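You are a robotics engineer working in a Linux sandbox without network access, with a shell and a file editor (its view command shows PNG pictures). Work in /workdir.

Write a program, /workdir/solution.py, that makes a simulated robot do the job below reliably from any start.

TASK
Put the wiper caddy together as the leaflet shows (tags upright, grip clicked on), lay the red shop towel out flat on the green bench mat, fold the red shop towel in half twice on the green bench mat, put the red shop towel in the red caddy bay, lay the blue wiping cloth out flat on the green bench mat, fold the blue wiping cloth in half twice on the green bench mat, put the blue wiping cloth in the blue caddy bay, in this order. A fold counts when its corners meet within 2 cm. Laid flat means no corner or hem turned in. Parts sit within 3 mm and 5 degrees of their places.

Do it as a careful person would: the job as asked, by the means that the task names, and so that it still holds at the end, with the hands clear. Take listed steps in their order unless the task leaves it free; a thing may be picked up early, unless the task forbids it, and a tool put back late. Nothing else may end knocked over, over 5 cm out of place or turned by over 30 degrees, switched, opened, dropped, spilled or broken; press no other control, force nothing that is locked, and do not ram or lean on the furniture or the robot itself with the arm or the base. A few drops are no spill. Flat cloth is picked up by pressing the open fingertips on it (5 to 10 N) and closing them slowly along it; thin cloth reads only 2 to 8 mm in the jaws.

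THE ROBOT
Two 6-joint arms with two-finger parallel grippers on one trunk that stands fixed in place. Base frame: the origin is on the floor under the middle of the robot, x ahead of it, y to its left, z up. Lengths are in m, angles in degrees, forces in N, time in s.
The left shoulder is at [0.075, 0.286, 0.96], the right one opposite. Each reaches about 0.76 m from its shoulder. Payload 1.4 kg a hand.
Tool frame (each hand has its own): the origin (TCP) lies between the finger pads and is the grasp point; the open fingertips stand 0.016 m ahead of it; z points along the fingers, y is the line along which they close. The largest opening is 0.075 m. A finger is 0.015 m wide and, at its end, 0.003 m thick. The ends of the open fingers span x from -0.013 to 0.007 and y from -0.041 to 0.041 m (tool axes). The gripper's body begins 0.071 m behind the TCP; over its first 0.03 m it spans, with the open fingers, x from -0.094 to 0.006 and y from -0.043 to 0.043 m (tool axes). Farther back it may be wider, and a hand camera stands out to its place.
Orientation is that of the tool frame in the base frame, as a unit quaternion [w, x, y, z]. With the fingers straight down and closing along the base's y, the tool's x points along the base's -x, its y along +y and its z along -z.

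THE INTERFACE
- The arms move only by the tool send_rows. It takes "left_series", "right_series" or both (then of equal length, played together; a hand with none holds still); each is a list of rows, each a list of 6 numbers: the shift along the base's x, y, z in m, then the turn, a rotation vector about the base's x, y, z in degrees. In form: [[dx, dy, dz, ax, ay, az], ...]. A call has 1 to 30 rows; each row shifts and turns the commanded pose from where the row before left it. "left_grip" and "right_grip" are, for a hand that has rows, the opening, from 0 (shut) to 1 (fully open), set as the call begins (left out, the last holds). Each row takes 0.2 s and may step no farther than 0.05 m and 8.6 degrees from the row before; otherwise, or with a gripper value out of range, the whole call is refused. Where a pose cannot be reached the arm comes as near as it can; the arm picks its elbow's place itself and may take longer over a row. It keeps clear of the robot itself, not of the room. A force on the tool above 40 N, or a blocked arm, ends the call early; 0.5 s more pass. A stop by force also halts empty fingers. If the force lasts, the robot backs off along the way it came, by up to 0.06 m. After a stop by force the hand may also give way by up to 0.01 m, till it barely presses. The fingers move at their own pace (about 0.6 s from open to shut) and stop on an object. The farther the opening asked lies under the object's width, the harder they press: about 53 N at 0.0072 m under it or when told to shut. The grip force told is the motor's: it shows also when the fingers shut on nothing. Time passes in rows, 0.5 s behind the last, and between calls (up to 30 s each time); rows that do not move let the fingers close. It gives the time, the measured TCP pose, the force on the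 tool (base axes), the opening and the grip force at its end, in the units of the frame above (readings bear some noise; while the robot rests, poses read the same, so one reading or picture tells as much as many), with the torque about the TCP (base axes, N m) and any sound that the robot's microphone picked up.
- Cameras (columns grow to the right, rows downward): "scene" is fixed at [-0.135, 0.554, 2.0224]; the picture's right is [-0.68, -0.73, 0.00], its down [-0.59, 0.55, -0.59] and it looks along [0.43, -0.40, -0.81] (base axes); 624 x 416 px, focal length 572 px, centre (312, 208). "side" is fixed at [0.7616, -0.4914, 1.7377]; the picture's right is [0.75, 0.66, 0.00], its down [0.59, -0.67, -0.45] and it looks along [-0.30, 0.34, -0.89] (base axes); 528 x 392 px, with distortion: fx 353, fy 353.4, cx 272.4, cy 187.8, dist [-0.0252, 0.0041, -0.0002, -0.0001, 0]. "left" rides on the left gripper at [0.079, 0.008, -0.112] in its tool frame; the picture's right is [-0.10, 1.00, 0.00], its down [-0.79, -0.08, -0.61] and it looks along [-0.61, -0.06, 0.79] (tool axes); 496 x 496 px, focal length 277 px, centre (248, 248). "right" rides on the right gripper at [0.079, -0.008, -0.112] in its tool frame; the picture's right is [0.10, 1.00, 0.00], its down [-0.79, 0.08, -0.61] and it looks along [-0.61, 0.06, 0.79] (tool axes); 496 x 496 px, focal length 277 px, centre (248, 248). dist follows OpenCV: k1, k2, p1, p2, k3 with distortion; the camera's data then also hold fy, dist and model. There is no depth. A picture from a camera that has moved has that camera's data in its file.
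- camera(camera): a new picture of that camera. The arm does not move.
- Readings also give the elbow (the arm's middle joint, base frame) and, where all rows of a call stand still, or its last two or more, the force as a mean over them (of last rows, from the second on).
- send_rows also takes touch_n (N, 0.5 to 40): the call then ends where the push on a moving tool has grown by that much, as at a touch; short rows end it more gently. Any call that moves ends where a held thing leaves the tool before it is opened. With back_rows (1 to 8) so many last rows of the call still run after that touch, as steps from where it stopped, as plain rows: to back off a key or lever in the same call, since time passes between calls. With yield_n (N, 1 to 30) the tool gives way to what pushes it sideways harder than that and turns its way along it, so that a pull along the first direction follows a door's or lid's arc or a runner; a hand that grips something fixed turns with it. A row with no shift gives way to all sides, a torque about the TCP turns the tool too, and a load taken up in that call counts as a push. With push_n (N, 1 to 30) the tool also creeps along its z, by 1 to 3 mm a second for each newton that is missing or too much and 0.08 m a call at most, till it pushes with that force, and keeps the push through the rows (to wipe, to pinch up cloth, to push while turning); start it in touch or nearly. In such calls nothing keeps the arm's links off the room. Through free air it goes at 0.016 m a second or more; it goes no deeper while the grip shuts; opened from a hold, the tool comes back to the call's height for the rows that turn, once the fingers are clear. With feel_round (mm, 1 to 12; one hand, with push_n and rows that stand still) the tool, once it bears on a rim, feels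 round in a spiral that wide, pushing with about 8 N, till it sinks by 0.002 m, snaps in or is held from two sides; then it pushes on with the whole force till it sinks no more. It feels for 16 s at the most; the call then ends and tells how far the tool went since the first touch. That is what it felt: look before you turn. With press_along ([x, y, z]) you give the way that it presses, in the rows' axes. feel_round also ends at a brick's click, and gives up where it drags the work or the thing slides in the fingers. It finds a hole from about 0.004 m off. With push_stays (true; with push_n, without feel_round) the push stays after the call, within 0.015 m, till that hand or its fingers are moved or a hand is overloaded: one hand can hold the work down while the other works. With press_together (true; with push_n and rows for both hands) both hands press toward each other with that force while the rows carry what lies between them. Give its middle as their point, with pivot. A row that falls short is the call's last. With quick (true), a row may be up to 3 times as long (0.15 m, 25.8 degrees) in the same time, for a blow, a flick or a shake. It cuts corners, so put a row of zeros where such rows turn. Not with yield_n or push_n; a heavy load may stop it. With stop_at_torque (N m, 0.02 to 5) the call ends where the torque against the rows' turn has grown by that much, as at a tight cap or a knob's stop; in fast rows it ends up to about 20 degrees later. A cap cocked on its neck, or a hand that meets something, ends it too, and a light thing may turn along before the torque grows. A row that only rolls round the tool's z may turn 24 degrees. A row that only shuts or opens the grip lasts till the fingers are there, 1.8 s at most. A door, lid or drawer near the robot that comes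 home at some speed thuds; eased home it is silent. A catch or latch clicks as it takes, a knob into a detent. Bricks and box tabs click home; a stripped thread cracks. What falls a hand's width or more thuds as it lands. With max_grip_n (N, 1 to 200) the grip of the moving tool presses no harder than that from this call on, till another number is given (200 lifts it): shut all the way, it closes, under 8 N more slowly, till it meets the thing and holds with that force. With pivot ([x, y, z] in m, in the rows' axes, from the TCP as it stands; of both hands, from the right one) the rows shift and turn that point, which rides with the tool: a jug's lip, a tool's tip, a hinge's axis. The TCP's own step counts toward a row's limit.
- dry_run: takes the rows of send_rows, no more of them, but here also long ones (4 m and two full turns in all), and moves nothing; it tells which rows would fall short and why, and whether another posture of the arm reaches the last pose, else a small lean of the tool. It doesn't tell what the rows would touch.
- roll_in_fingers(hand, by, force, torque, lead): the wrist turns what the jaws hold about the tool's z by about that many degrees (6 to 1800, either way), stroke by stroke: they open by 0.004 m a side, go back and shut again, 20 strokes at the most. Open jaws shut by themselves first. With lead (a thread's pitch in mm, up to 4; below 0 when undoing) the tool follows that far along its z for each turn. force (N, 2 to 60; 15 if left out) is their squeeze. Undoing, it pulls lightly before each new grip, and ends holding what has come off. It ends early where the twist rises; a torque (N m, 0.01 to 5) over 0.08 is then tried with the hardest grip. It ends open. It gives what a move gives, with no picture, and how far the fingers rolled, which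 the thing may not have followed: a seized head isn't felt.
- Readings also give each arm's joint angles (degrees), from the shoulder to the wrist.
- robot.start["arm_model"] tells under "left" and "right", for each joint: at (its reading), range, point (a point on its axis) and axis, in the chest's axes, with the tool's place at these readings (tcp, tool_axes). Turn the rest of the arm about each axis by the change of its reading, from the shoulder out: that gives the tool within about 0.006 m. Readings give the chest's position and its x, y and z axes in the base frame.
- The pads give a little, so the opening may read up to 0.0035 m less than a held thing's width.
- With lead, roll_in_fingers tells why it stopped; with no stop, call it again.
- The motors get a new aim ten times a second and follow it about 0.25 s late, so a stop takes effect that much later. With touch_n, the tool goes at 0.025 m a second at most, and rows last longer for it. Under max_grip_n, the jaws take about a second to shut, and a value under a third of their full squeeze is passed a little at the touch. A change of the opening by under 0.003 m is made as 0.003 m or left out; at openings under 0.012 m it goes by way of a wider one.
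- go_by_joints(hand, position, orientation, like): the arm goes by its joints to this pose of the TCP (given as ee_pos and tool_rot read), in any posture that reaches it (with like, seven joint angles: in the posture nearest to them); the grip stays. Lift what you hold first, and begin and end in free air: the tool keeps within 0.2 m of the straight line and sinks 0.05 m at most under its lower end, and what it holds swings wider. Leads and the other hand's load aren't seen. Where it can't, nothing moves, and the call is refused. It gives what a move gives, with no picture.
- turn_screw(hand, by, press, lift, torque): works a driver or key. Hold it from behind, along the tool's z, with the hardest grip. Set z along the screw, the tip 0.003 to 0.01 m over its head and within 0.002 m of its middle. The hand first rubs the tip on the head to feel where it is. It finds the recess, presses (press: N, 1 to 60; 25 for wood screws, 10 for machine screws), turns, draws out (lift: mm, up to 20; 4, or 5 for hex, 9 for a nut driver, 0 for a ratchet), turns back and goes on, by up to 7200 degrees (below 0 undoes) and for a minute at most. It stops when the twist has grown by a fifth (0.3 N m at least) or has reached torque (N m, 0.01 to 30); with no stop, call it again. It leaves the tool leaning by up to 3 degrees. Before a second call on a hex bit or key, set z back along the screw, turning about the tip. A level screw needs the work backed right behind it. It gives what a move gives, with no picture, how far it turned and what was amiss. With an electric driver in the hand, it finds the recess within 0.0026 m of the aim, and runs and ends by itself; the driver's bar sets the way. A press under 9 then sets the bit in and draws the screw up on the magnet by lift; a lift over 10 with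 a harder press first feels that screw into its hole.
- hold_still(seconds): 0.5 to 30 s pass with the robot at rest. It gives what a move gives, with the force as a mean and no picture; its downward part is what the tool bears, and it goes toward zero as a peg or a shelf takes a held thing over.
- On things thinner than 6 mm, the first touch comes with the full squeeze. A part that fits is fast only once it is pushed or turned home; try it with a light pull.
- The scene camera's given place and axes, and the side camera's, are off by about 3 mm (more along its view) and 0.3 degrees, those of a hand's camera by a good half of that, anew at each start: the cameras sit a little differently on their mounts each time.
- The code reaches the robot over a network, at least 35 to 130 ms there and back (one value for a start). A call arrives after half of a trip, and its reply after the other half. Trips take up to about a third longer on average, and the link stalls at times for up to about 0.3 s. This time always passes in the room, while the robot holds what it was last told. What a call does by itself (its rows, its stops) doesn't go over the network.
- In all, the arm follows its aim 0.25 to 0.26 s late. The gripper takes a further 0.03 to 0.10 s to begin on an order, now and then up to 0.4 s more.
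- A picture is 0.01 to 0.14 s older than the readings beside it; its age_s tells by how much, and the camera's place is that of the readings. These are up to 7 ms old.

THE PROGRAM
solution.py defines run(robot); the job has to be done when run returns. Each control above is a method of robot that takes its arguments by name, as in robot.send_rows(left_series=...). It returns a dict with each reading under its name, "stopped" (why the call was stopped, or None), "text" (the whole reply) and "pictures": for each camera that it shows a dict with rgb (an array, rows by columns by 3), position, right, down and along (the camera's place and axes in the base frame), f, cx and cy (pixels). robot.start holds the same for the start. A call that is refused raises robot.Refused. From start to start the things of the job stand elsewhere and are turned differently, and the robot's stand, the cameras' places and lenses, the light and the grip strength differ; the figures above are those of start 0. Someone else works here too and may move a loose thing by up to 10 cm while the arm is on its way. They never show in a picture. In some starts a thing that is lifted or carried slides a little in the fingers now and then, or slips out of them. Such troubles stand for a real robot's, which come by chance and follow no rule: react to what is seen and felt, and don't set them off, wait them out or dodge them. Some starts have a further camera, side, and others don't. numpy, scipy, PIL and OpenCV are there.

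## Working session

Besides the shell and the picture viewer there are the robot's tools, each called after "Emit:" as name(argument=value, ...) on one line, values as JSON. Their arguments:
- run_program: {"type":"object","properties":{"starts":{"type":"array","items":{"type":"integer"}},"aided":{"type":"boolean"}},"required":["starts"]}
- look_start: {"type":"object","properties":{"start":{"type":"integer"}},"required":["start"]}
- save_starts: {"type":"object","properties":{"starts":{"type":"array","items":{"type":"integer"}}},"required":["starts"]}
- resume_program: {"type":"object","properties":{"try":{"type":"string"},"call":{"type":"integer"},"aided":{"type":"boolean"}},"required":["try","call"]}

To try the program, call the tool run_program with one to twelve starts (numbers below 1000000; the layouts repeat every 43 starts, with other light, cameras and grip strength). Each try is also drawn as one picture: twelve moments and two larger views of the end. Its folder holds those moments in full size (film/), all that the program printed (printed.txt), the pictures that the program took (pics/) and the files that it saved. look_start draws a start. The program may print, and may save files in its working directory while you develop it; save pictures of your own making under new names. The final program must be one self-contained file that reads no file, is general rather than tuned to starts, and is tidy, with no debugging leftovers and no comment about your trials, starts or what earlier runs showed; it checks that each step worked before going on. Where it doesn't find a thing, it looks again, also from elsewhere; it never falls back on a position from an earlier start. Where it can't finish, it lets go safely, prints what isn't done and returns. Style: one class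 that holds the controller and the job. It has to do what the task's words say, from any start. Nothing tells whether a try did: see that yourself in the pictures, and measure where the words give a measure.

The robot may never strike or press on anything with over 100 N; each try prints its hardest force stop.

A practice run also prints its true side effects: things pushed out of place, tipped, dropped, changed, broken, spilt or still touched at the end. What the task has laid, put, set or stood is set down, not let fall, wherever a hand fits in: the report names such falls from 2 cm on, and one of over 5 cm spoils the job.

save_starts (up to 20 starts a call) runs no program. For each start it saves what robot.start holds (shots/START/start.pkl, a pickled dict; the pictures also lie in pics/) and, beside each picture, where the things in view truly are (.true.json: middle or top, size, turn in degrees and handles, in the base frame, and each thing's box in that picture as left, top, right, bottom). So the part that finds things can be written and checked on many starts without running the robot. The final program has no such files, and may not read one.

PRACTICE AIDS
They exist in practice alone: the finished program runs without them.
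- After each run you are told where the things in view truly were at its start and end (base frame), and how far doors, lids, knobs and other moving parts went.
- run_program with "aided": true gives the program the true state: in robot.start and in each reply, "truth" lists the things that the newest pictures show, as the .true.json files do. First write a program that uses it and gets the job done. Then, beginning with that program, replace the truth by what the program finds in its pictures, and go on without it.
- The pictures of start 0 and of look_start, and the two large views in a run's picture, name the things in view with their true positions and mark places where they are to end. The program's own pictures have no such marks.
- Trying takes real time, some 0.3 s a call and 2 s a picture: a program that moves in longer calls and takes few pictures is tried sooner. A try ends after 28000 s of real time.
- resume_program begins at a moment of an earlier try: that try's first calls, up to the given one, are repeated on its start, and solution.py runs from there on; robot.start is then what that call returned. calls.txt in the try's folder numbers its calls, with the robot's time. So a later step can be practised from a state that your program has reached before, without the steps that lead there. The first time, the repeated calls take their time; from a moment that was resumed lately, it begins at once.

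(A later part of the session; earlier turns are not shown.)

View /workdir/v/a.png

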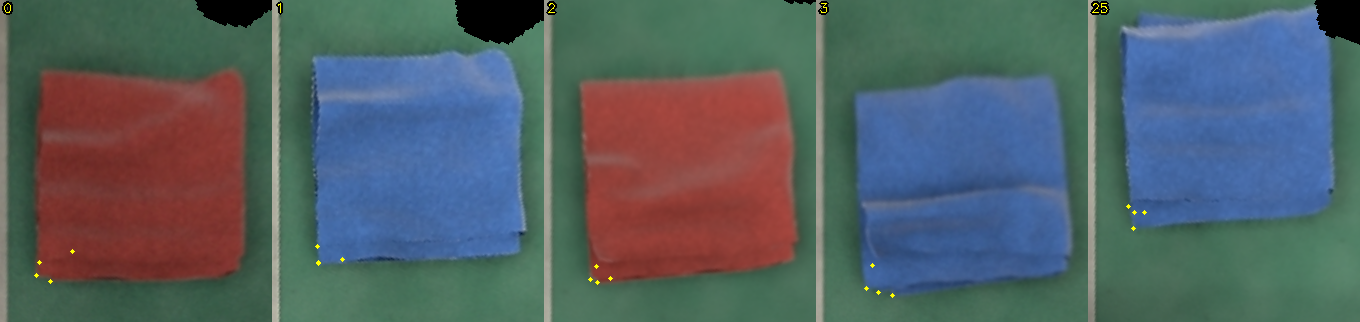

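```bash
cd /workdir; wc -l src/*; cat src/10_head.py
```

```text
  525 src/10_head.py
  104 src/15_parts.py
  399 src/20_core.py
  242 src/30_assembly.py
  139 src/40_cloth.py
  275 src/50_fold.py
 1684 total
"""Assemble the wiper caddy, then spread, fold and stow the two cloths.

Places are in metres in the bench frame: its origin is on the bench top under
the middle of the green mat, x runs away from the robot, y to its left, z up.
A pose is a pair (position, rotation matrix).
"""
import itertools
import re

import cv2
import numpy as np
from scipy.ndimage import gaussian_filter1d, maximum_filter1d
from scipy.optimize import least_squares, minimize
from scipy.spatial.transform import Rotation

HANDS = ('left', 'right')
SIDE = {'left': 1, 'right': -1}
OTHER = {'left': 'right', 'right': 'left'}
X, Y, Z = np.eye(3)

# The robot.
FINGERS_DOWN = np.diag([-1.0, 1.0, -1.0])
ARM_FOOT = np.array([0.06, 0.3, 0.96])
SHOULDER_OFFSET, UPPER_ARM, WRIST_LINK = 0.02, 0.264, 0.074
FOREARM = np.array([0.245, 0.0, 0.06])
WRIST_TO_TCP = np.array([0.044, 0.0, 0.1663])
TOOL_IN_WRIST = np.array([[0.0, 0.0, 1.0], [0.0, 1.0, 0.0], [-1.0, 0.0, 0.0]])
JOINT_RANGE = np.radians([[-148, 173], [-88, 118], [30, 175], [-88, 88], [2, 178], [-118, 118]])
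JOINT_STIFFNESS = np.array([80.0, 80.0, 80.0, 10.0, 10.0, 10.0])
TRUNK_FRONT, TRUNK_TOP, NEAREST_REACH = 0.16, 0.9, 0.17
FULL_OPENING = 0.075
FINGERTIP = 0.016
# Balls (x, y, z in the tool frame, radius) that cover the fingers, the gripper and its camera.
HAND_BALLS = np.array([[-0.003, 0, 0.0, 0.018], [-0.02, 0, -0.03, 0.03], [-0.02, 0.025, -0.065, 0.03],
                       [-0.02, -0.025, -0.065, 0.03], [-0.072, 0.025, -0.065, 0.03], [-0.072, -0.025, -0.065, 0.03],
                       [-0.048, 0, -0.11, 0.036], [-0.048, 0, -0.16, 0.036], [0.03, 0, -0.118, 0.014],
                       [0.077, 0, -0.118, 0.018]])
FINGER_OUTLINE = np.array([[0.004, 0, 0.018], [0.004, 0.003, 0.018], [0.003, 0.029, -0.056], [0.003, 0.029, -0.07],
                           [0.003, 0, -0.07], [-0.05, 0, -0.028], [-0.095, 0, -0.045]])
BODY_OUTLINE = np.array([[0.003, 0, -0.052], [0.003, 0.05, -0.052], [0.0, 0.05, -0.11], [0.0, 0, -0.11]])
# Spread of the terms that make up an arm's pose error, as error_terms() orders them.
ERROR_SPREAD = np.r_[[0.03] * 6, [0.01] * 3, [0.012] * 2, [0.0025] * 3, 0.0023, [0.0005] * 5,
                     [0.012] * 3, [0.003] * 12, [0.0005] * 3]
POSE_NOISE = np.r_[[0.0007] * 3, [0.0015] * 3]

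# The bench, the mat, the caddy and the leaflet.
BENCH_HEIGHT = 0.74
MAT_HALF, MAT_TOP, MAT_COLOUR = 0.165, 0.002, np.array([0.65, 1.0, 0.8])
PATCH_HALF, PATCH_TOP = np.array([0.06, 0.065]), 0.005
BAY_X = {'red': -0.0972, 'blue': 0.0972}
CADDY_HALF, CADDY_TOP = np.array([0.193, 0.1]), 0.05
CADDY_WALLS = [((0, 0.0985, 0), (0.386, 0.003, 0.05)), ((0, -0.0985, 0), (0.386, 0.003, 0.05)),
               ((0.1915, 0, 0), (0.003, 0.2, 0.05)), ((-0.1915, 0, 0), (0.003, 0.2, 0.05))]
LEAFLET_SIZE, LEAFLET_LEAN = (0.02, 0.42, 0.306), 30

# The caddy's parts: their sizes, how high their feet are in their stands, and how much of them a stand hides.
PART_SIZE = {'divider': (0.192, 0.005, 0.084), 'grip': (0.09, 0.024, 0.026),
             'red tag': (0.06, 0.004, 0.07), 'blue tag': (0.06, 0.004, 0.07)}
PART_FOOT = {'divider': 0.006, 'grip': 0.001, 'red tag': 0.006, 'blue tag': 0.006}
STAND_DEPTH = 0.02
# Where their feet belong in the caddy's frame (place and yaw), and how high above that they begin to go in.
PART_SEAT = {'divider': ((0, 0, 0.004), 90), 'grip': ((0, 0, 0.074), 90),
             'red tag': ((-0.0997, 0.1028, 0.004), 0), 'blue tag': ((0.0997, 0.1028, 0.004), 0)}
PART_MOUTH = {'divider': 0.046, 'grip': 0.014, 'red tag': 0.032, 'blue tag': 0.032}
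PART_MATCH = 0.36
CARRY_HEIGHT = 0.19

# The cloths, and the part of the bench that is mapped to find them.
CLOTH_SIDE, CLOTH_TOP = 0.27, 0.004
FOLDED_SIZE = CLOTH_SIDE / np.array([(1, 1), (2, 1), (2, 2)])
PINCH_WIDTH, PINCH_FORCE = 0.036, 7.0
MAP_LOW, MAP_HIGH, MAP_STEP = np.array([-0.3, -0.22]), np.array([0.38, 0.6]), 0.0015


# ---------------------------------------------------------------- geometry

def unit(vector):
    vector = np.asarray(vector, float)
    return vector / (np.linalg.norm(vector, axis=-1, keepdims=True) + 1e-12)


def length(vector):
    return np.linalg.norm(vector, axis=-1)


def cross(a, b):
    return a[..., 0] * b[..., 1] - a[..., 1] * b[..., 0]


def turn(axis, degrees):
    return from_rotvec(np.radians(degrees) * unit(axis))


def from_rotvec(vector):
    return cv2.Rodrigues(np.asarray(vector, float))[0]


def to_rotvec(rotation):
    return Rotation.from_matrix(rotation).as_rotvec()


def heading(vector):
    return np.degrees(np.arctan2(vector[1], vector[0]))


def toward(degrees):
    return np.array([np.cos(np.radians(degrees)), np.sin(np.radians(degrees)), 0.0])


def wrap(degrees, period=360):
    return (degrees + period / 2) % period - period / 2


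def at_height(point, z):
    return np.array([point[0], point[1], z])


def shifted(pose, shift):
    return pose[0] + shift, pose[1]


def compose(outer, inner):
    return outer[0] + outer[1] @ inner[0], outer[1] @ inner[1]


def inverse(pose):
    return -pose[1].T @ pose[0], pose[1].T


def carried(pose, points):
    """Points given in the frame of the pose, in the outer frame."""
    return np.asarray(points, float) @ pose[1].T + pose[0]


def nudged(pose, twist, about=None):
    """The pose shifted by twist[:3] and turned by twist[3:] about a point (its origin if left out)."""
    about = pose[0] if about is None else about
    rotation = from_rotvec(twist[3:6])
    return about + twist[:3] + rotation @ (pose[0] - about), rotation @ pose[1]


def twist_between(start, end):
    return np.r_[end[0] - start[0], to_rotvec(end[1] @ start[1].T)]


def hand_rotation(yaw, lean=0.0, lean_heading=None):
    """Fingers down and turned by yaw, then with their tips swung out toward lean_heading."""
    lean_heading = yaw if lean_heading is None else lean_heading
    return turn(toward(lean_heading - 90), lean) @ turn(Z, yaw) @ FINGERS_DOWN


def tipped(tilt):
    """The rotation that tips the upright toward a level vector by as many degrees as that is long."""
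    return from_rotvec(np.radians(np.cross(Z, tilt)))


def swing_and_yaw(rotation):
    """Split a hand's rotation into the swing from straight down (a rotation vector) and the yaw."""
    swing = unit(np.cross(-Z, rotation[:, 2])) * np.arccos(np.clip(-rotation[2, 2], -1, 1))
    return swing, heading(-(from_rotvec(-swing) @ rotation)[:, 0])


def jacobian(function, x):
    value = function(x)
    return value, np.stack([(function(x + 1e-6 * e) - value) / 1e-6 for e in np.eye(len(x))], 1)


# ---------------------------------------------------------------- the arms, in the robot's base frame

def arm_joints(hand, pose):
    """The joint angles for a tool pose, and the least room to a limit (below 0: out of reach)."""
    side = SIDE[hand]
    wrist = pose[0] - pose[1] @ WRIST_TO_TCP - ARM_FOOT * [1, side, 1]
    azimuth = np.arctan2(wrist[1], wrist[0])
    c, s = np.cos(azimuth), np.sin(azimuth)
    m = np.array([[c, s, 0], [-s, c, 0], [0, 0, 1]]) @ pose[1] @ TOOL_IN_WRIST.T
    pitch, sway, roll = np.arctan2(-m[2, 0], m[0, 0]), np.arcsin(np.clip(m[1, 0], -1, 1)), np.arctan2(-m[1, 2], m[1, 1])
    out = np.hypot(wrist[0], wrist[1]) - SHOULDER_OFFSET - WRIST_LINK * np.cos(pitch)
    up = wrist[2] + WRIST_LINK * np.sin(pitch)
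    forearm = length(FOREARM)
    stretch = (out ** 2 + up ** 2 - UPPER_ARM ** 2 - forearm ** 2) / (2 * UPPER_ARM * forearm)
    bend = np.arccos(np.clip(stretch, -1, 1))
    shoulder = np.arctan2(out, up) - np.arctan2(forearm * np.sin(bend), UPPER_ARM + forearm * np.cos(bend))
    elbow = bend + np.arctan2(FOREARM[2], FOREARM[0])
    q = np.array([-side * azimuth, shoulder, elbow, pitch - shoulder - elbow + np.pi / 2,
                  np.pi / 2 + side * sway, -side * roll])
    return q, min((q - JOINT_RANGE[:, 0]).min(), (JOINT_RANGE[:, 1] - q).min(), 1.5 * (1 - stretch))


def arm_axes(hand, q):
    """The direction of each joint's axis, a point on it, and the tool's pose."""
    side = SIDE[hand]
    base = from_rotvec(-side * q[0] * Z)
    upper = base @ from_rotvec(q[1] * Y)
    fore = upper @ from_rotvec((q[2] - np.pi / 2) * Y)
    link = fore @ from_rotvec(q[3] * Y)
    wrist = link @ from_rotvec(side * (q[4] - np.pi / 2) * Z)
    points = np.cumsum([ARM_FOOT * [1, side, 1], SHOULDER_OFFSET * base[:, 0], UPPER_ARM * upper[:, 2],
                        fore @ FOREARM, WRIST_LINK * link[:, 0], 0.035 * wrist[:, 0]], axis=0)
    axes = np.array([-side * Z, base[:, 1], base[:, 1], base[:, 1], side * link[:, 2], -side * wrist[:, 0]])
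    tool = wrist @ from_rotvec(-side * q[5] * X) @ TOOL_IN_WRIST
    return axes, points, (points[4] + tool @ WRIST_TO_TCP, tool)


def arm_balls(hand, pose):
    """The centres and radii of balls that cover the hand and then the arm."""
    axes, points, _ = arm_axes(hand, arm_joints(hand, pose)[0])
    raised = points[2] + 0.05 * unit(np.cross(points[3] - points[2], axes[2]))
    centres = np.vstack([carried(pose, HAND_BALLS[:, :3]), points[4] + 0.066 * SIDE[hand] * axes[4],
                         np.linspace(points[3], raised, 6), np.linspace(points[2], points[1], 5)])
    return centres, np.r_[HAND_BALLS[:, 3], 0.046, 0.052, [0.056] * 5, 0.066, [0.056] * 4]


def ball_gap(a, b):
    return (length(a[0][:, None] - b[0][None]) - a[1][:, None] - b[1][None]).min()


def jaw_points(pose, opening):
    """Points all over both fingers and the gripper's body."""
    body = np.array(list(itertools.product((-0.094, 0.006), (0, 0.043), (-0.071, -0.101))))
    ends = np.vstack([list(itertools.combinations(corners, 2)) for corners in (FINGER_OUTLINE + opening / 2 * Y, body)])
    half = np.linspace(ends[:, 0], ends[:, 1], 9).reshape(-1, 3)
    return carried(pose, np.r_[half, half * [1, -1, 1]])


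def box_corners(foot, size):
    return carried(foot, np.array(list(itertools.product((-0.5, 0.5), (-0.5, 0.5), (0, 1)))) * size)


def box_gap(points, foot, size):
    """How far points lie outside a box, given by the pose under its middle and its size."""
    off = abs(carried(inverse(foot), points) - size[2] / 2 * Z) - np.array(size) / 2
    return length(np.maximum(off, 0)) + np.minimum(off.max(-1), 0)


def error_terms(hand, pose, play):
    """How the true tool moves off its reading (6 x n) with each source of error: joint zeros,
    the arm's mounting, the hand's mounting, backlash, sag under weight and eccentric encoders."""
    q = arm_joints(hand, pose)[0]
    axes, points, _ = arm_axes(hand, q)
    joints = np.c_[np.cross(axes, pose[0] - points), axes]
    masses = np.array([1.3, 1.0, 0.45, 0.4, 0.7])
    centres = np.r_[(points[1:4] + points[2:5]) / 2, [points[5], points[5] + 0.05 * pose[1][:, 2]]]
    loads = [2 * masses[i - 1:] @ np.cross(centres[i - 1:] - points[i], -Z) @ axes[i] for i in (1, 2, 3)]
    nothing = np.zeros((3, 3))
    return np.vstack([joints, np.eye(3, 6), np.c_[np.cross([X, Y], pose[0] - points[0]), [X, Y]],
                      np.c_[nothing, pose[1].T], joints * play[:, None], joints[1:4] * np.c_[loads],
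                      joints * np.sin(q)[:, None], joints * np.cos(q)[:, None], np.c_[pose[1].T, nothing]]).T


# ---------------------------------------------------------------- pictures

def project(view, points, camera=None):
    """The pixels at which a picture shows the points."""
    position, rotation = camera or view['camera']
    local = (np.asarray(points, float) - position) @ rotation
    flat = local[..., :2] / np.maximum(local[..., 2:], 1e-3)
    square = np.minimum((flat ** 2).sum(-1, keepdims=True), 2)
    return flat * (1 + square * (view['lens'][0] + square * view['lens'][1])) * view['focus'] + view['centre']


def rays(view, pixels, camera=None):
    bent = (np.asarray(pixels, float) - view['centre']) / view['focus']
    flat = bent
    for _ in range(3 if view['lens'].any() else 0):
        square = (flat ** 2).sum(-1, keepdims=True)
        flat = bent / (1 + square * (view['lens'][0] + square * view['lens'][1]))
    return unit(np.concatenate([flat, np.ones(flat.shape[:-1] + (1,))], -1) @ (camera or view['camera'])[1].T)


def on_plane(view, pixels, z, camera=None):
    """The points at height z that a picture shows at the pixels."""
    position = (camera or view['camera'])[0]
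    direction = rays(view, pixels, camera)
    return position + direction * ((z - position[2]) / np.minimum(direction[..., 2], -1e-3))[..., None]


def sample(image, pixels, outside=0):
    """The image's values between pixels."""
    pixels = np.asarray(pixels, np.float32)
    count = pixels.size // 2
    grid = np.resize(pixels, (count // 1024 + 1, 1024, 2))
    values = cv2.remap(image, grid, None, cv2.INTER_LINEAR, borderMode=cv2.BORDER_CONSTANT, borderValue=[outside] * 3)
    return values.reshape((-1,) + image.shape[2:])[:count].reshape(pixels.shape[:-1] + image.shape[2:])


def disc(radius):
    return cv2.getStructuringElement(cv2.MORPH_ELLIPSE, (2 * radius + 1, 2 * radius + 1))


def colour_masks(rgb):
    r, g, b = np.moveaxis(cv2.GaussianBlur(rgb.astype(np.float32), (0, 0), 0.8) + 4, 2, 0)
    masks = {'green': (g > 1.18 * r) & (g > 1.07 * b),
             'red': (r > 1.3 * g) & (r > 1.3 * b) & (r - g > 2.2 * (g - b)),
             'blue': (b > 1.42 * r) & (b > 1.17 * g)}
    return {name: mask.astype(np.uint8) for name, mask in masks.items()}


def white_balance(rgb):
    """The gains that give the mat its own colour; None if the picture shows too little of it."""
    mat = rgb[cv2.erode(colour_masks(rgb)['green'] * (rgb[..., 1] > 45), disc(4)) > 0]
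    return (MAT_COLOUR / np.median(mat / mat[:, 1:2], 0)).astype(np.float32) if len(mat) > 2000 else None


def outline_points(view, mask, spacing=3):
    """Points on a mask's outline, exact to a part of a pixel, where a light grey lies beyond it."""
    mask = cv2.morphologyEx(mask, cv2.MORPH_OPEN, disc(1))
    lines = [c[::spacing, 0] for c in cv2.findContours(mask, cv2.RETR_LIST, cv2.CHAIN_APPROX_NONE)[0] if len(c) > 30]
    points = np.vstack(lines + [np.zeros((0, 2))])
    points = points[((points > 5) & (points < np.array(mask.shape[::-1]) - 6)).all(1)]
    if not len(points):
        return points
    soft = cv2.GaussianBlur(mask.astype(np.float32), (0, 0), 2)
    normals = -unit(sample(np.dstack([cv2.Sobel(soft, -1, 1, 0), cv2.Sobel(soft, -1, 0, 1)]), points))
    sideways = normals[:, None, ::-1] * [1, -1]
    for _ in range(3):
        across = points[:, None] + np.linspace(-3.5, 3.5, 15)[:, None] * normals[:, None]
        profile = sum(sample(view['image'], across + k * sideways) for k in (-1, 0, 1)) / 3
        beyond = profile[:, -2:].mean(1)
        contrast = profile[:, :2].mean(1) - beyond
        inside = ((profile - beyond[:, None]) * contrast[:, None]).sum(2) / (length(contrast)[:, None] ** 2 + 1e-6)
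        offset = inside[:, 2:-2].sum(1) / 2 - 2.75
        points = points + np.clip(offset, -2, 2)[:, None] * normals
    grey = (beyond.min(1) > 70) & (beyond.max(1) < 1.3 * beyond.min(1))
    return points[grey & (abs(offset) < 0.6) & (length(contrast) > 30)]


def rectangle_misfit(view, pixels, camera, place, half):
    """How far (in pixels) outline points lie off the edge of a level rectangle."""
    points = on_plane(view, pixels, place[0][2], camera)
    off = (abs(carried(inverse(place), points)[:, :2]) - half).max(1)
    return off / length(points - camera[0]) * view['focus'][0]


def robust_fit(misfit, covariance, scales):
    """Gauss-Newton fit from a prior that shuts out ever more of the strays; gives the
    solution, the information that the picture holds about it, and the misfit left."""
    prior = np.linalg.inv(covariance)
    x = np.zeros(len(prior))
    for scale in scales:
        off, slope = jacobian(misfit, x)
        weighted = slope.T / (1 + (off / scale) ** 2) ** 2 / scale ** 2
        information = weighted @ slope
        x = x - np.linalg.solve(information + prior, weighted @ off + prior @ x)
    return x, information, misfit(x)


def covered(view, bodies):
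    """The part of a picture that convex bodies, each given by its corners, cover, with a margin."""
    mask = np.zeros(view['image'].shape[:2], np.uint8)
    for corners in bodies:
        if (unit(corners - view['camera'][0]) @ view['camera'][1][:, 2]).mean() > 0.3:
            cv2.fillConvexPoly(mask, cv2.convexHull(np.clip(project(view, corners), -3000, 3000).astype(np.int32)), 1)
    return cv2.dilate(mask, disc(4))


def hidden_pixels(view, opening, balls):
    """The part of a picture that the camera's own gripper (if it has one) and the arms' balls may hide."""
    bodies = [carried(view['tool'], outline * [1, side, 1]) for side in ((1, -1) if 'tool' in view else ())
              for outline in (FINGER_OUTLINE + [0, opening / 2, 0], BODY_OUTLINE)]
    for centre, radius in balls:
        sight = centre - view['camera'][0]
        across = unit(np.cross(sight, view['camera'][1][:, 0]))
        bodies.append(np.array([centre + radius * turn(sight, angle) @ across for angle in range(0, 360, 30)]))
    return covered(view, bodies)


def level_grid(low, high, step, z):
    xs, ys = np.arange(low[0], high[0], step), np.arange(low[1], high[1], step)
    return np.stack(np.broadcast_arrays(xs[:, None], ys[None, :], z), -1)


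def cloth_shape(colour, views):
    """A cloth as seen from above: its mask on the bench's map, outline, area, middle and corners,
    and the points of the outline beyond which no view has seen; None if there is no cloth."""
    grid = level_grid(MAP_LOW, MAP_HIGH, MAP_STEP, CLOTH_TOP)
    share, known = np.ones(grid.shape[:2], np.float32), np.zeros(grid.shape[:2], bool)
    for view in views:
        pixels = project(view, grid)
        clear = sample(view['clear'].astype(np.float32), pixels) > 0.99
        share = np.where(clear, np.minimum(share, sample(view[colour].astype(np.float32), pixels)), share)
        known |= clear
    mask = cv2.morphologyEx((known & (share > 0.5)).astype(np.uint8), cv2.MORPH_OPEN, disc(1))
    lines = cv2.findContours(cv2.morphologyEx(mask, cv2.MORPH_CLOSE, disc(2)), cv2.RETR_EXTERNAL, cv2.CHAIN_APPROX_NONE)[0]
    line = max(lines, key=cv2.contourArea, default=None)
    if line is None or cv2.contourArea(line) * MAP_STEP ** 2 < 0.005:
        return None
    mask = cv2.drawContours(np.zeros_like(mask), [line], -1, 1, -1)
    cells = line[:, 0, ::-1]
    outline = even_loop(MAP_LOW + MAP_STEP * cells)
    return {'colour': colour, 'mask': mask, 'outline': outline, 'area': mask.sum() * MAP_STEP ** 2,
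            'depth': cv2.distanceTransform(mask, cv2.DIST_L2, 5) * MAP_STEP,
            'middle': grid[mask > 0].mean(0)[:2], 'corners': outline_corners(outline),
            'unseen': (MAP_LOW + MAP_STEP * cells)[cv2.erode(known.astype(np.uint8), disc(2))[tuple(cells.T)] == 0]}


def on_map(image, points):
    return sample(image, ((np.asarray(points)[..., :2] - MAP_LOW) / MAP_STEP)[..., ::-1])


def pinch_spot(cloth, target, yaw, width):
    """The point nearest the target at which both fingertips, that far apart, come down on the cloth."""
    points = level_grid(target - 0.06, target + 0.06, 0.002, 0.0).reshape(-1, 3)
    depth = np.min([on_map(cloth['depth'], points + way * (width / 2 + 0.002) * toward(yaw + 90) + end * toward(yaw))
                    for way in (1, -1) for end in (-0.007, 0.005)], 0)
    return points[np.argmin(length(points[:, :2] - target) + 10 * np.maximum(0.008 - depth, 0)), :2]


def even_loop(points):
    """A closed line, smoothed, running anticlockwise in steps of one millimetre."""
    points = gaussian_filter1d(points, 1.2, axis=0, mode='wrap')
    if cross(points, np.roll(points, -1, 0)).sum() < 0:
        points = points[::-1]
    points = np.r_[points, points[:1]]
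    run = np.r_[0, np.cumsum(length(np.diff(points, axis=0)))]
    return np.stack([np.interp(np.arange(0, run[-1], 0.001), run, axis) for axis in points.T], 1)


def fit_line(points):
    """A point on the best line through the points, and its direction from the first toward the last."""
    middle = points.mean(0)
    direction = np.linalg.svd(points - middle, full_matrices=False)[2][0]
    return middle, direction * np.sign(direction @ (points[-1] - points[0]))


def outline_corners(outline):
    """The jutting corners of an outline, with the direction of both sides and how far each runs straight."""
    back, ahead = outline - np.roll(outline, 14, 0), np.roll(outline, -14, 0) - outline
    bend = np.degrees(np.arctan2(cross(back, ahead), (back * ahead).sum(1)))
    corners = []
    for index in np.flatnonzero((bend > 28) & (bend == maximum_filter1d(bend, 31, mode='wrap'))):
        sides, runs = [], []
        for way in (-1, 1):
            points = outline[(index + way * np.arange(4, 400)) % len(outline)]
            sides.append(fit_line(points[:28])[1])
            runs.append(next((n for n in range(16, 390, 4)
                              if abs(cross(unit(points[n] - points[0]), points[:n] - points[0])).max() > 0.002 + 2e-5 * n),
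                             390) * 0.001)
        corners.append({'index': index, 'point': outline[index], 'sides': sides, 'runs': runs,
                        'inward': unit(sides[0] + sides[1]),
                        'angle': np.degrees(np.arccos(np.clip(sides[0] @ sides[1], -1, 1)))})
    return corners


def corner_merit(corner):
    """How much a corner of the outline looks like a corner of the cloth itself, from 0 to 1."""
    square = np.exp(-((corner['angle'] - 90) / 20) ** 2)
    pointed = np.clip((100 - corner['angle']) / 30, 0, 1)
    return square * np.prod(np.minimum(1, np.array(corner['runs']) / 0.06)) + 0.35 * pointed * (1 - square)


def likely_hems(cloth):
    """Pairs of the outline's corners with their merit, those first that most look like the ends of one hem."""
    hems = []
    for a, b in itertools.permutations(cloth['corners'], 2):
        span = b['point'] - a['point']
        between = np.roll(cloth['outline'], -a['index'], 0)[:(b['index'] - a['index']) % len(cloth['outline'])]
        bulge = cross(between - a['point'], unit(span)).max()
        share = length(span) / CLOTH_SIDE
        straight = np.exp(-bulge / 0.025) * share ** 2
        if share > 0.4:
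            merit = (0.25 + corner_merit(a)) * (0.25 + corner_merit(b)) * (0.15 + straight if share < 1.05 else 0.05)
            hems.append((merit, a, b))
    return sorted(hems, key=lambda hem: -hem[0])


def cloth_corners(cloth):
    """The corners of the four-sided figure that best fits a cloth's outline: far left, near left, near right, far right."""
    outline = cloth['outline']
    yaw = wrap(cv2.minAreaRect(outline.astype(np.float32))[2], 90)
    tips = [(outline @ toward(yaw + 45 + 90 * k)[:2]).argmax() for k in range(4)]
    lines = []
    for first, last in zip(np.roll(tips, 1), tips):
        side = np.roll(outline, -first, 0)[:max((last - first) % len(outline), 12)]
        lines.append(fit_line(side[len(side) // 12:-(len(side) // 12)]))
    return np.array([a + along * cross(b - a, across) / max(cross(along, across), 0.1)
                     for (a, along), (b, across) in zip(lines, lines[1:] + lines[:1])])


def rectangle_faults(cloth, depth, width):
    """How a cloth's outline differs from a rectangle that lies square to the robot: by how much each side
    is too long (left, near, right, far), how much of each corner is missing, and its deepest dent or bulge."""
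    corners, outline = cloth_corners(cloth), cloth['outline']
    sides = np.roll(corners, -1, 0) - corners
    off = cross(outline[:, None] - corners, unit(sides)).max(1)
    return length(sides) - [depth, width] * 2, length(outline[:, None] - corners).min(0), abs(off).max()


def hem_faults(cloth):
    """For a cloth that lies nearly open: its four tips in the order of cloth_corners(), how much of each
    is turned in, and how much too short and how dented the hem is that follows each."""
    outline = cloth['outline']
    yaw = wrap(cv2.minAreaRect(outline.astype(np.float32))[2], 90)
    ends, blunt = [], []
    for k in range(4):
        diagonal = toward(yaw + 45 + 90 * k)[:2]
        out = outline @ diagonal
        ends.append(out.argmax())
        blunt.append(np.ptp(cross(outline[out > out.max() - 0.01], diagonal)) / 2 - 0.012)
    tips = outline[ends]
    hems = np.roll(tips, -1, 0) - tips
    dents = [abs(cross(np.roll(outline, -first, 0)[:(last - first) % len(outline) + 1] - outline[first], unit(hem))).max()
             for first, last, hem in zip(ends, np.roll(ends, -1), hems)]
    return tips, np.array(blunt), CLOTH_SIDE - length(hems), np.array(dents)


def lies_folded(cloth, folds, slack):
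    """Whether a cloth lies square on the mat with the outline that it has after so many clean folds."""
    sides, missing, dent = rectangle_faults(cloth, *FOLDED_SIZE[folds])
    return (sides.min() > -0.008 - slack and sides.max() < 0.011 + slack and missing.max() < 0.007 + 0.003 * folds + slack
            and dent < 0.006 + 0.002 * folds + slack and abs(cloth['outline']).max() < MAT_HALF + 0.003 + slack)


def hem_edges(view, colour, point, inward):
    """How far inward of a point a folded cloth begins, and how far the dark edge of its upper layer lies."""
    reach = np.arange(-0.03, 0.05, 0.0005)
    lines = point + reach[:, None] * inward + np.linspace(-0.024, 0.024, 35)[:, None, None] * np.cross(Z, inward)
    pixels = project(view, lines)
    cloth, clear, light = (sample(image.astype(np.float32), pixels).reshape(7, 5, -1).mean(1)
                           for image in (view[colour], view['clear'], np.log(view['image'].max(2) + 10)))
    lower = reach[(cloth > 0.5).argmax(1)]
    dark = cv2.morphologyEx(light, cv2.MORPH_BLACKHAT, np.ones((1, 9))) * (clear > 0.9) * (reach > lower[:, None] + 0.003)
    upper = np.where(dark.max(1) > 0.08, reach[dark.argmax(1)], lower)
    say('PINCH edges', (lower * 1000).round(1), (upper * 1000).round(1), dark.max(1).round(2))
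    return np.median(lower), np.median(upper)
```

```bash
cd /workdir; cat src/15_parts.py
```

```text
# ---------------------------------------------------------------- the caddy's parts

def prism(outline, half_depth):
    return np.vstack([np.add(outline, half_depth), np.subtract(outline, half_depth)])


def part_pieces(name, hidden=0.0):
    """The prisms by whose outlines a part is known, without what its lowest stretch hides.
    A part's frame has its origin under the part's middle and x along it."""
    if name == 'divider':
        return [prism([(x0, 0, z0), (x1, 0, z1)], 0.0025 * Y) for x0, z0, x1, z1 in
                ((-0.035, 0.084, 0.035, 0.084), (-0.096, 0.046, -0.05, 0.07), (0.05, 0.07, 0.096, 0.046))]
    if name == 'grip':
        half = np.array([(0, 0.008, 0), (0, 0.012, 0.0205), (0, 0.008, 0.026)])
        return [prism(np.r_[half, half[::-1] * [1, -1, 1]], 0.045 * X)]
    return [prism([(-0.03, 0, hidden), (0.03, 0, hidden), (0.03, 0, 0.07), (-0.03, 0, 0.07)], 0.002 * Y)]


def part_tone(name, view):
    """An image in which the part stands out from what is around it by about 1."""
    if name not in view:
        r, g, b = np.moveaxis(cv2.GaussianBlur(view['image'], (0, 0), 0.8) + 25, 2, 0)
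        view[name] = {'divider': 4 * np.log(g), 'grip': -1.5 * np.log(np.max([r, g, b], 0)),
                      'red tag': 1.4 * np.log(r / g), 'blue tag': 1.4 * np.log(b / r)}[name]
    return view[name]


def outline_match(name, pieces, views, poses, reach):
    """For many poses (an array of positions, one of rotations): how well the views show the part's outline there."""
    total, seen = 0, 0.15
    for view in views:
        tone, clear = part_tone(name, view), view['clear'].astype(np.float32)
        contrasts, shown, weights = [], [], []
        for piece in pieces:
            corners = project(view, poses[0][:, None] + piece @ poses[1].transpose(0, 2, 1))
            rings = np.arange(len(piece)).reshape(2, -1)
            first = corners[:, np.r_[rings.ravel(), rings[0]]]
            along = corners[:, np.r_[np.roll(rings, 1, 1).ravel(), rings[1]]] - first
            normal = unit(along[..., ::-1] * [1, -1])
            beside = normal @ corners.transpose(0, 2, 1) - (normal * first).sum(-1, keepdims=True)
            outward = (beside.max(-1) < 0.01) * 1.0 - (beside.min(-1) > -0.01)
            points = first + along * np.linspace(0.1, 0.9, 5)[:, None, None, None]
            step = reach * outward[..., None] * normal
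            contrasts.append(np.tanh(sample(tone, points - step) - sample(tone, points + step)))
            shown.append(sample(clear, points + 2 * step) * sample(clear, points - 2 * step))
            weights.append(np.sqrt(length(along)) * abs(outward))
        weights = np.hstack(weights)
        weights = np.dstack(shown) * weights / (5 * weights.sum(1, keepdims=True) + 1e-9)
        total, seen = total + (np.dstack(contrasts) * weights).sum((0, 2)), seen + weights.sum((0, 2))
    return total / seen


def fit_part(name, pieces, views, pose, spread):
    """The pose near the given one that matches the views best, and the match. The spread tells how
    far it may be off, as shifts along and turns about the part's own axes."""
    random = np.random.default_rng(0)
    middle, covariance = np.zeros(6), np.diag(np.square(spread))
    for reach in np.r_[np.linspace(3, 1.5, 6), [1.5] * 4]:
        twists = random.multivariate_normal(middle, covariance, 200, check_valid='ignore')
        poses = carried(pose, twists[:, :3]), pose[1] @ Rotation.from_rotvec(twists[:, 3:]).as_matrix()
        match = outline_match(name, pieces, views, poses, reach)
        best = np.argsort(0.002 * ((twists / np.maximum(spread, 1e-5)) ** 2).sum(1) - match)[:20]
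        middle, covariance = twists[best].mean(0), np.cov(twists[best].T) + 0.15 * covariance
    return compose(pose, (middle[:3], from_rotvec(middle[3:]))), match[best].mean()


def fit_standing_part(name, views, pose):
    pieces = part_pieces(name, STAND_DEPTH)
    return fit_part(name, pieces, views, pose, [0.003, 0.003, 0, 0, 0, 0.006 / PART_SIZE[name][0]])


def search_part(name, views, places):
    """The pose, upright at one of the places, at which the views show the part best, and the match."""
    pieces = part_pieces(name, STAND_DEPTH)
    inner = np.vstack([0.6 * piece + 0.4 * piece.mean(0) for piece in pieces])
    widest = np.ones([15 if name == 'divider' else 81] * 2, np.uint8)
    lacks = [view['clear'] * (1 - np.tanh(cv2.dilate(cv2.morphologyEx(part_tone(name, view), cv2.MORPH_TOPHAT, widest), disc(2))))
             for view in views]

    def promise(points):
        lack = np.max([sample(image, project(view, points)) for view, image in zip(views, lacks)], 0)
        return (1 - lack) * np.any([sample(view['clear'], project(view, points)) for view in views], 0)

    places = places[np.argsort(-promise(places + pieces[0].mean(0)))[:2500]]
    leads = []
    for yaw in np.arange(0, 180, 0.7 / PART_SIZE[name][0]):
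        likely = places[np.argsort(-promise(places[:, None] + inner @ turn(Z, -yaw)).mean(1))[:400]]
        match = outline_match(name, pieces, views, (likely, turn(Z, yaw)[None]), 2.5)
        leads.append((match.max(), (likely[match.argmax()], turn(Z, yaw))))
    leads.sort(key=lambda lead: -lead[0])
    return max((fit_standing_part(name, views, pose) for _, pose in leads[:4]), key=lambda fit: fit[1])


def search_leaflet(views):
    """The pose of the leaflet, which leans back beyond the mat: the middle of its lower edge, with z up along it."""
    _, width, height = LEAFLET_SIZE
    sheet = [prism([(0, -width / 2, 0), (0, width / 2, 0), (0, width / 2, height), (0, -width / 2, height)], 0.001 * X)]
    places = level_grid((0.17, -0.25), (0.42, 0.25), 0.008, 0.001).reshape(-1, 3)
    rotations = [turn(Z, yaw) @ turn(Y, LEAFLET_LEAN) for yaw in range(-24, 25, 2)]
    match = np.array([outline_match('divider', sheet, views, (places, rotation[None]), 4.0) for rotation in rotations])
    rotation, place = np.unravel_index(match.argmax(), match.shape)
    return places[place], rotations[rotation]
```

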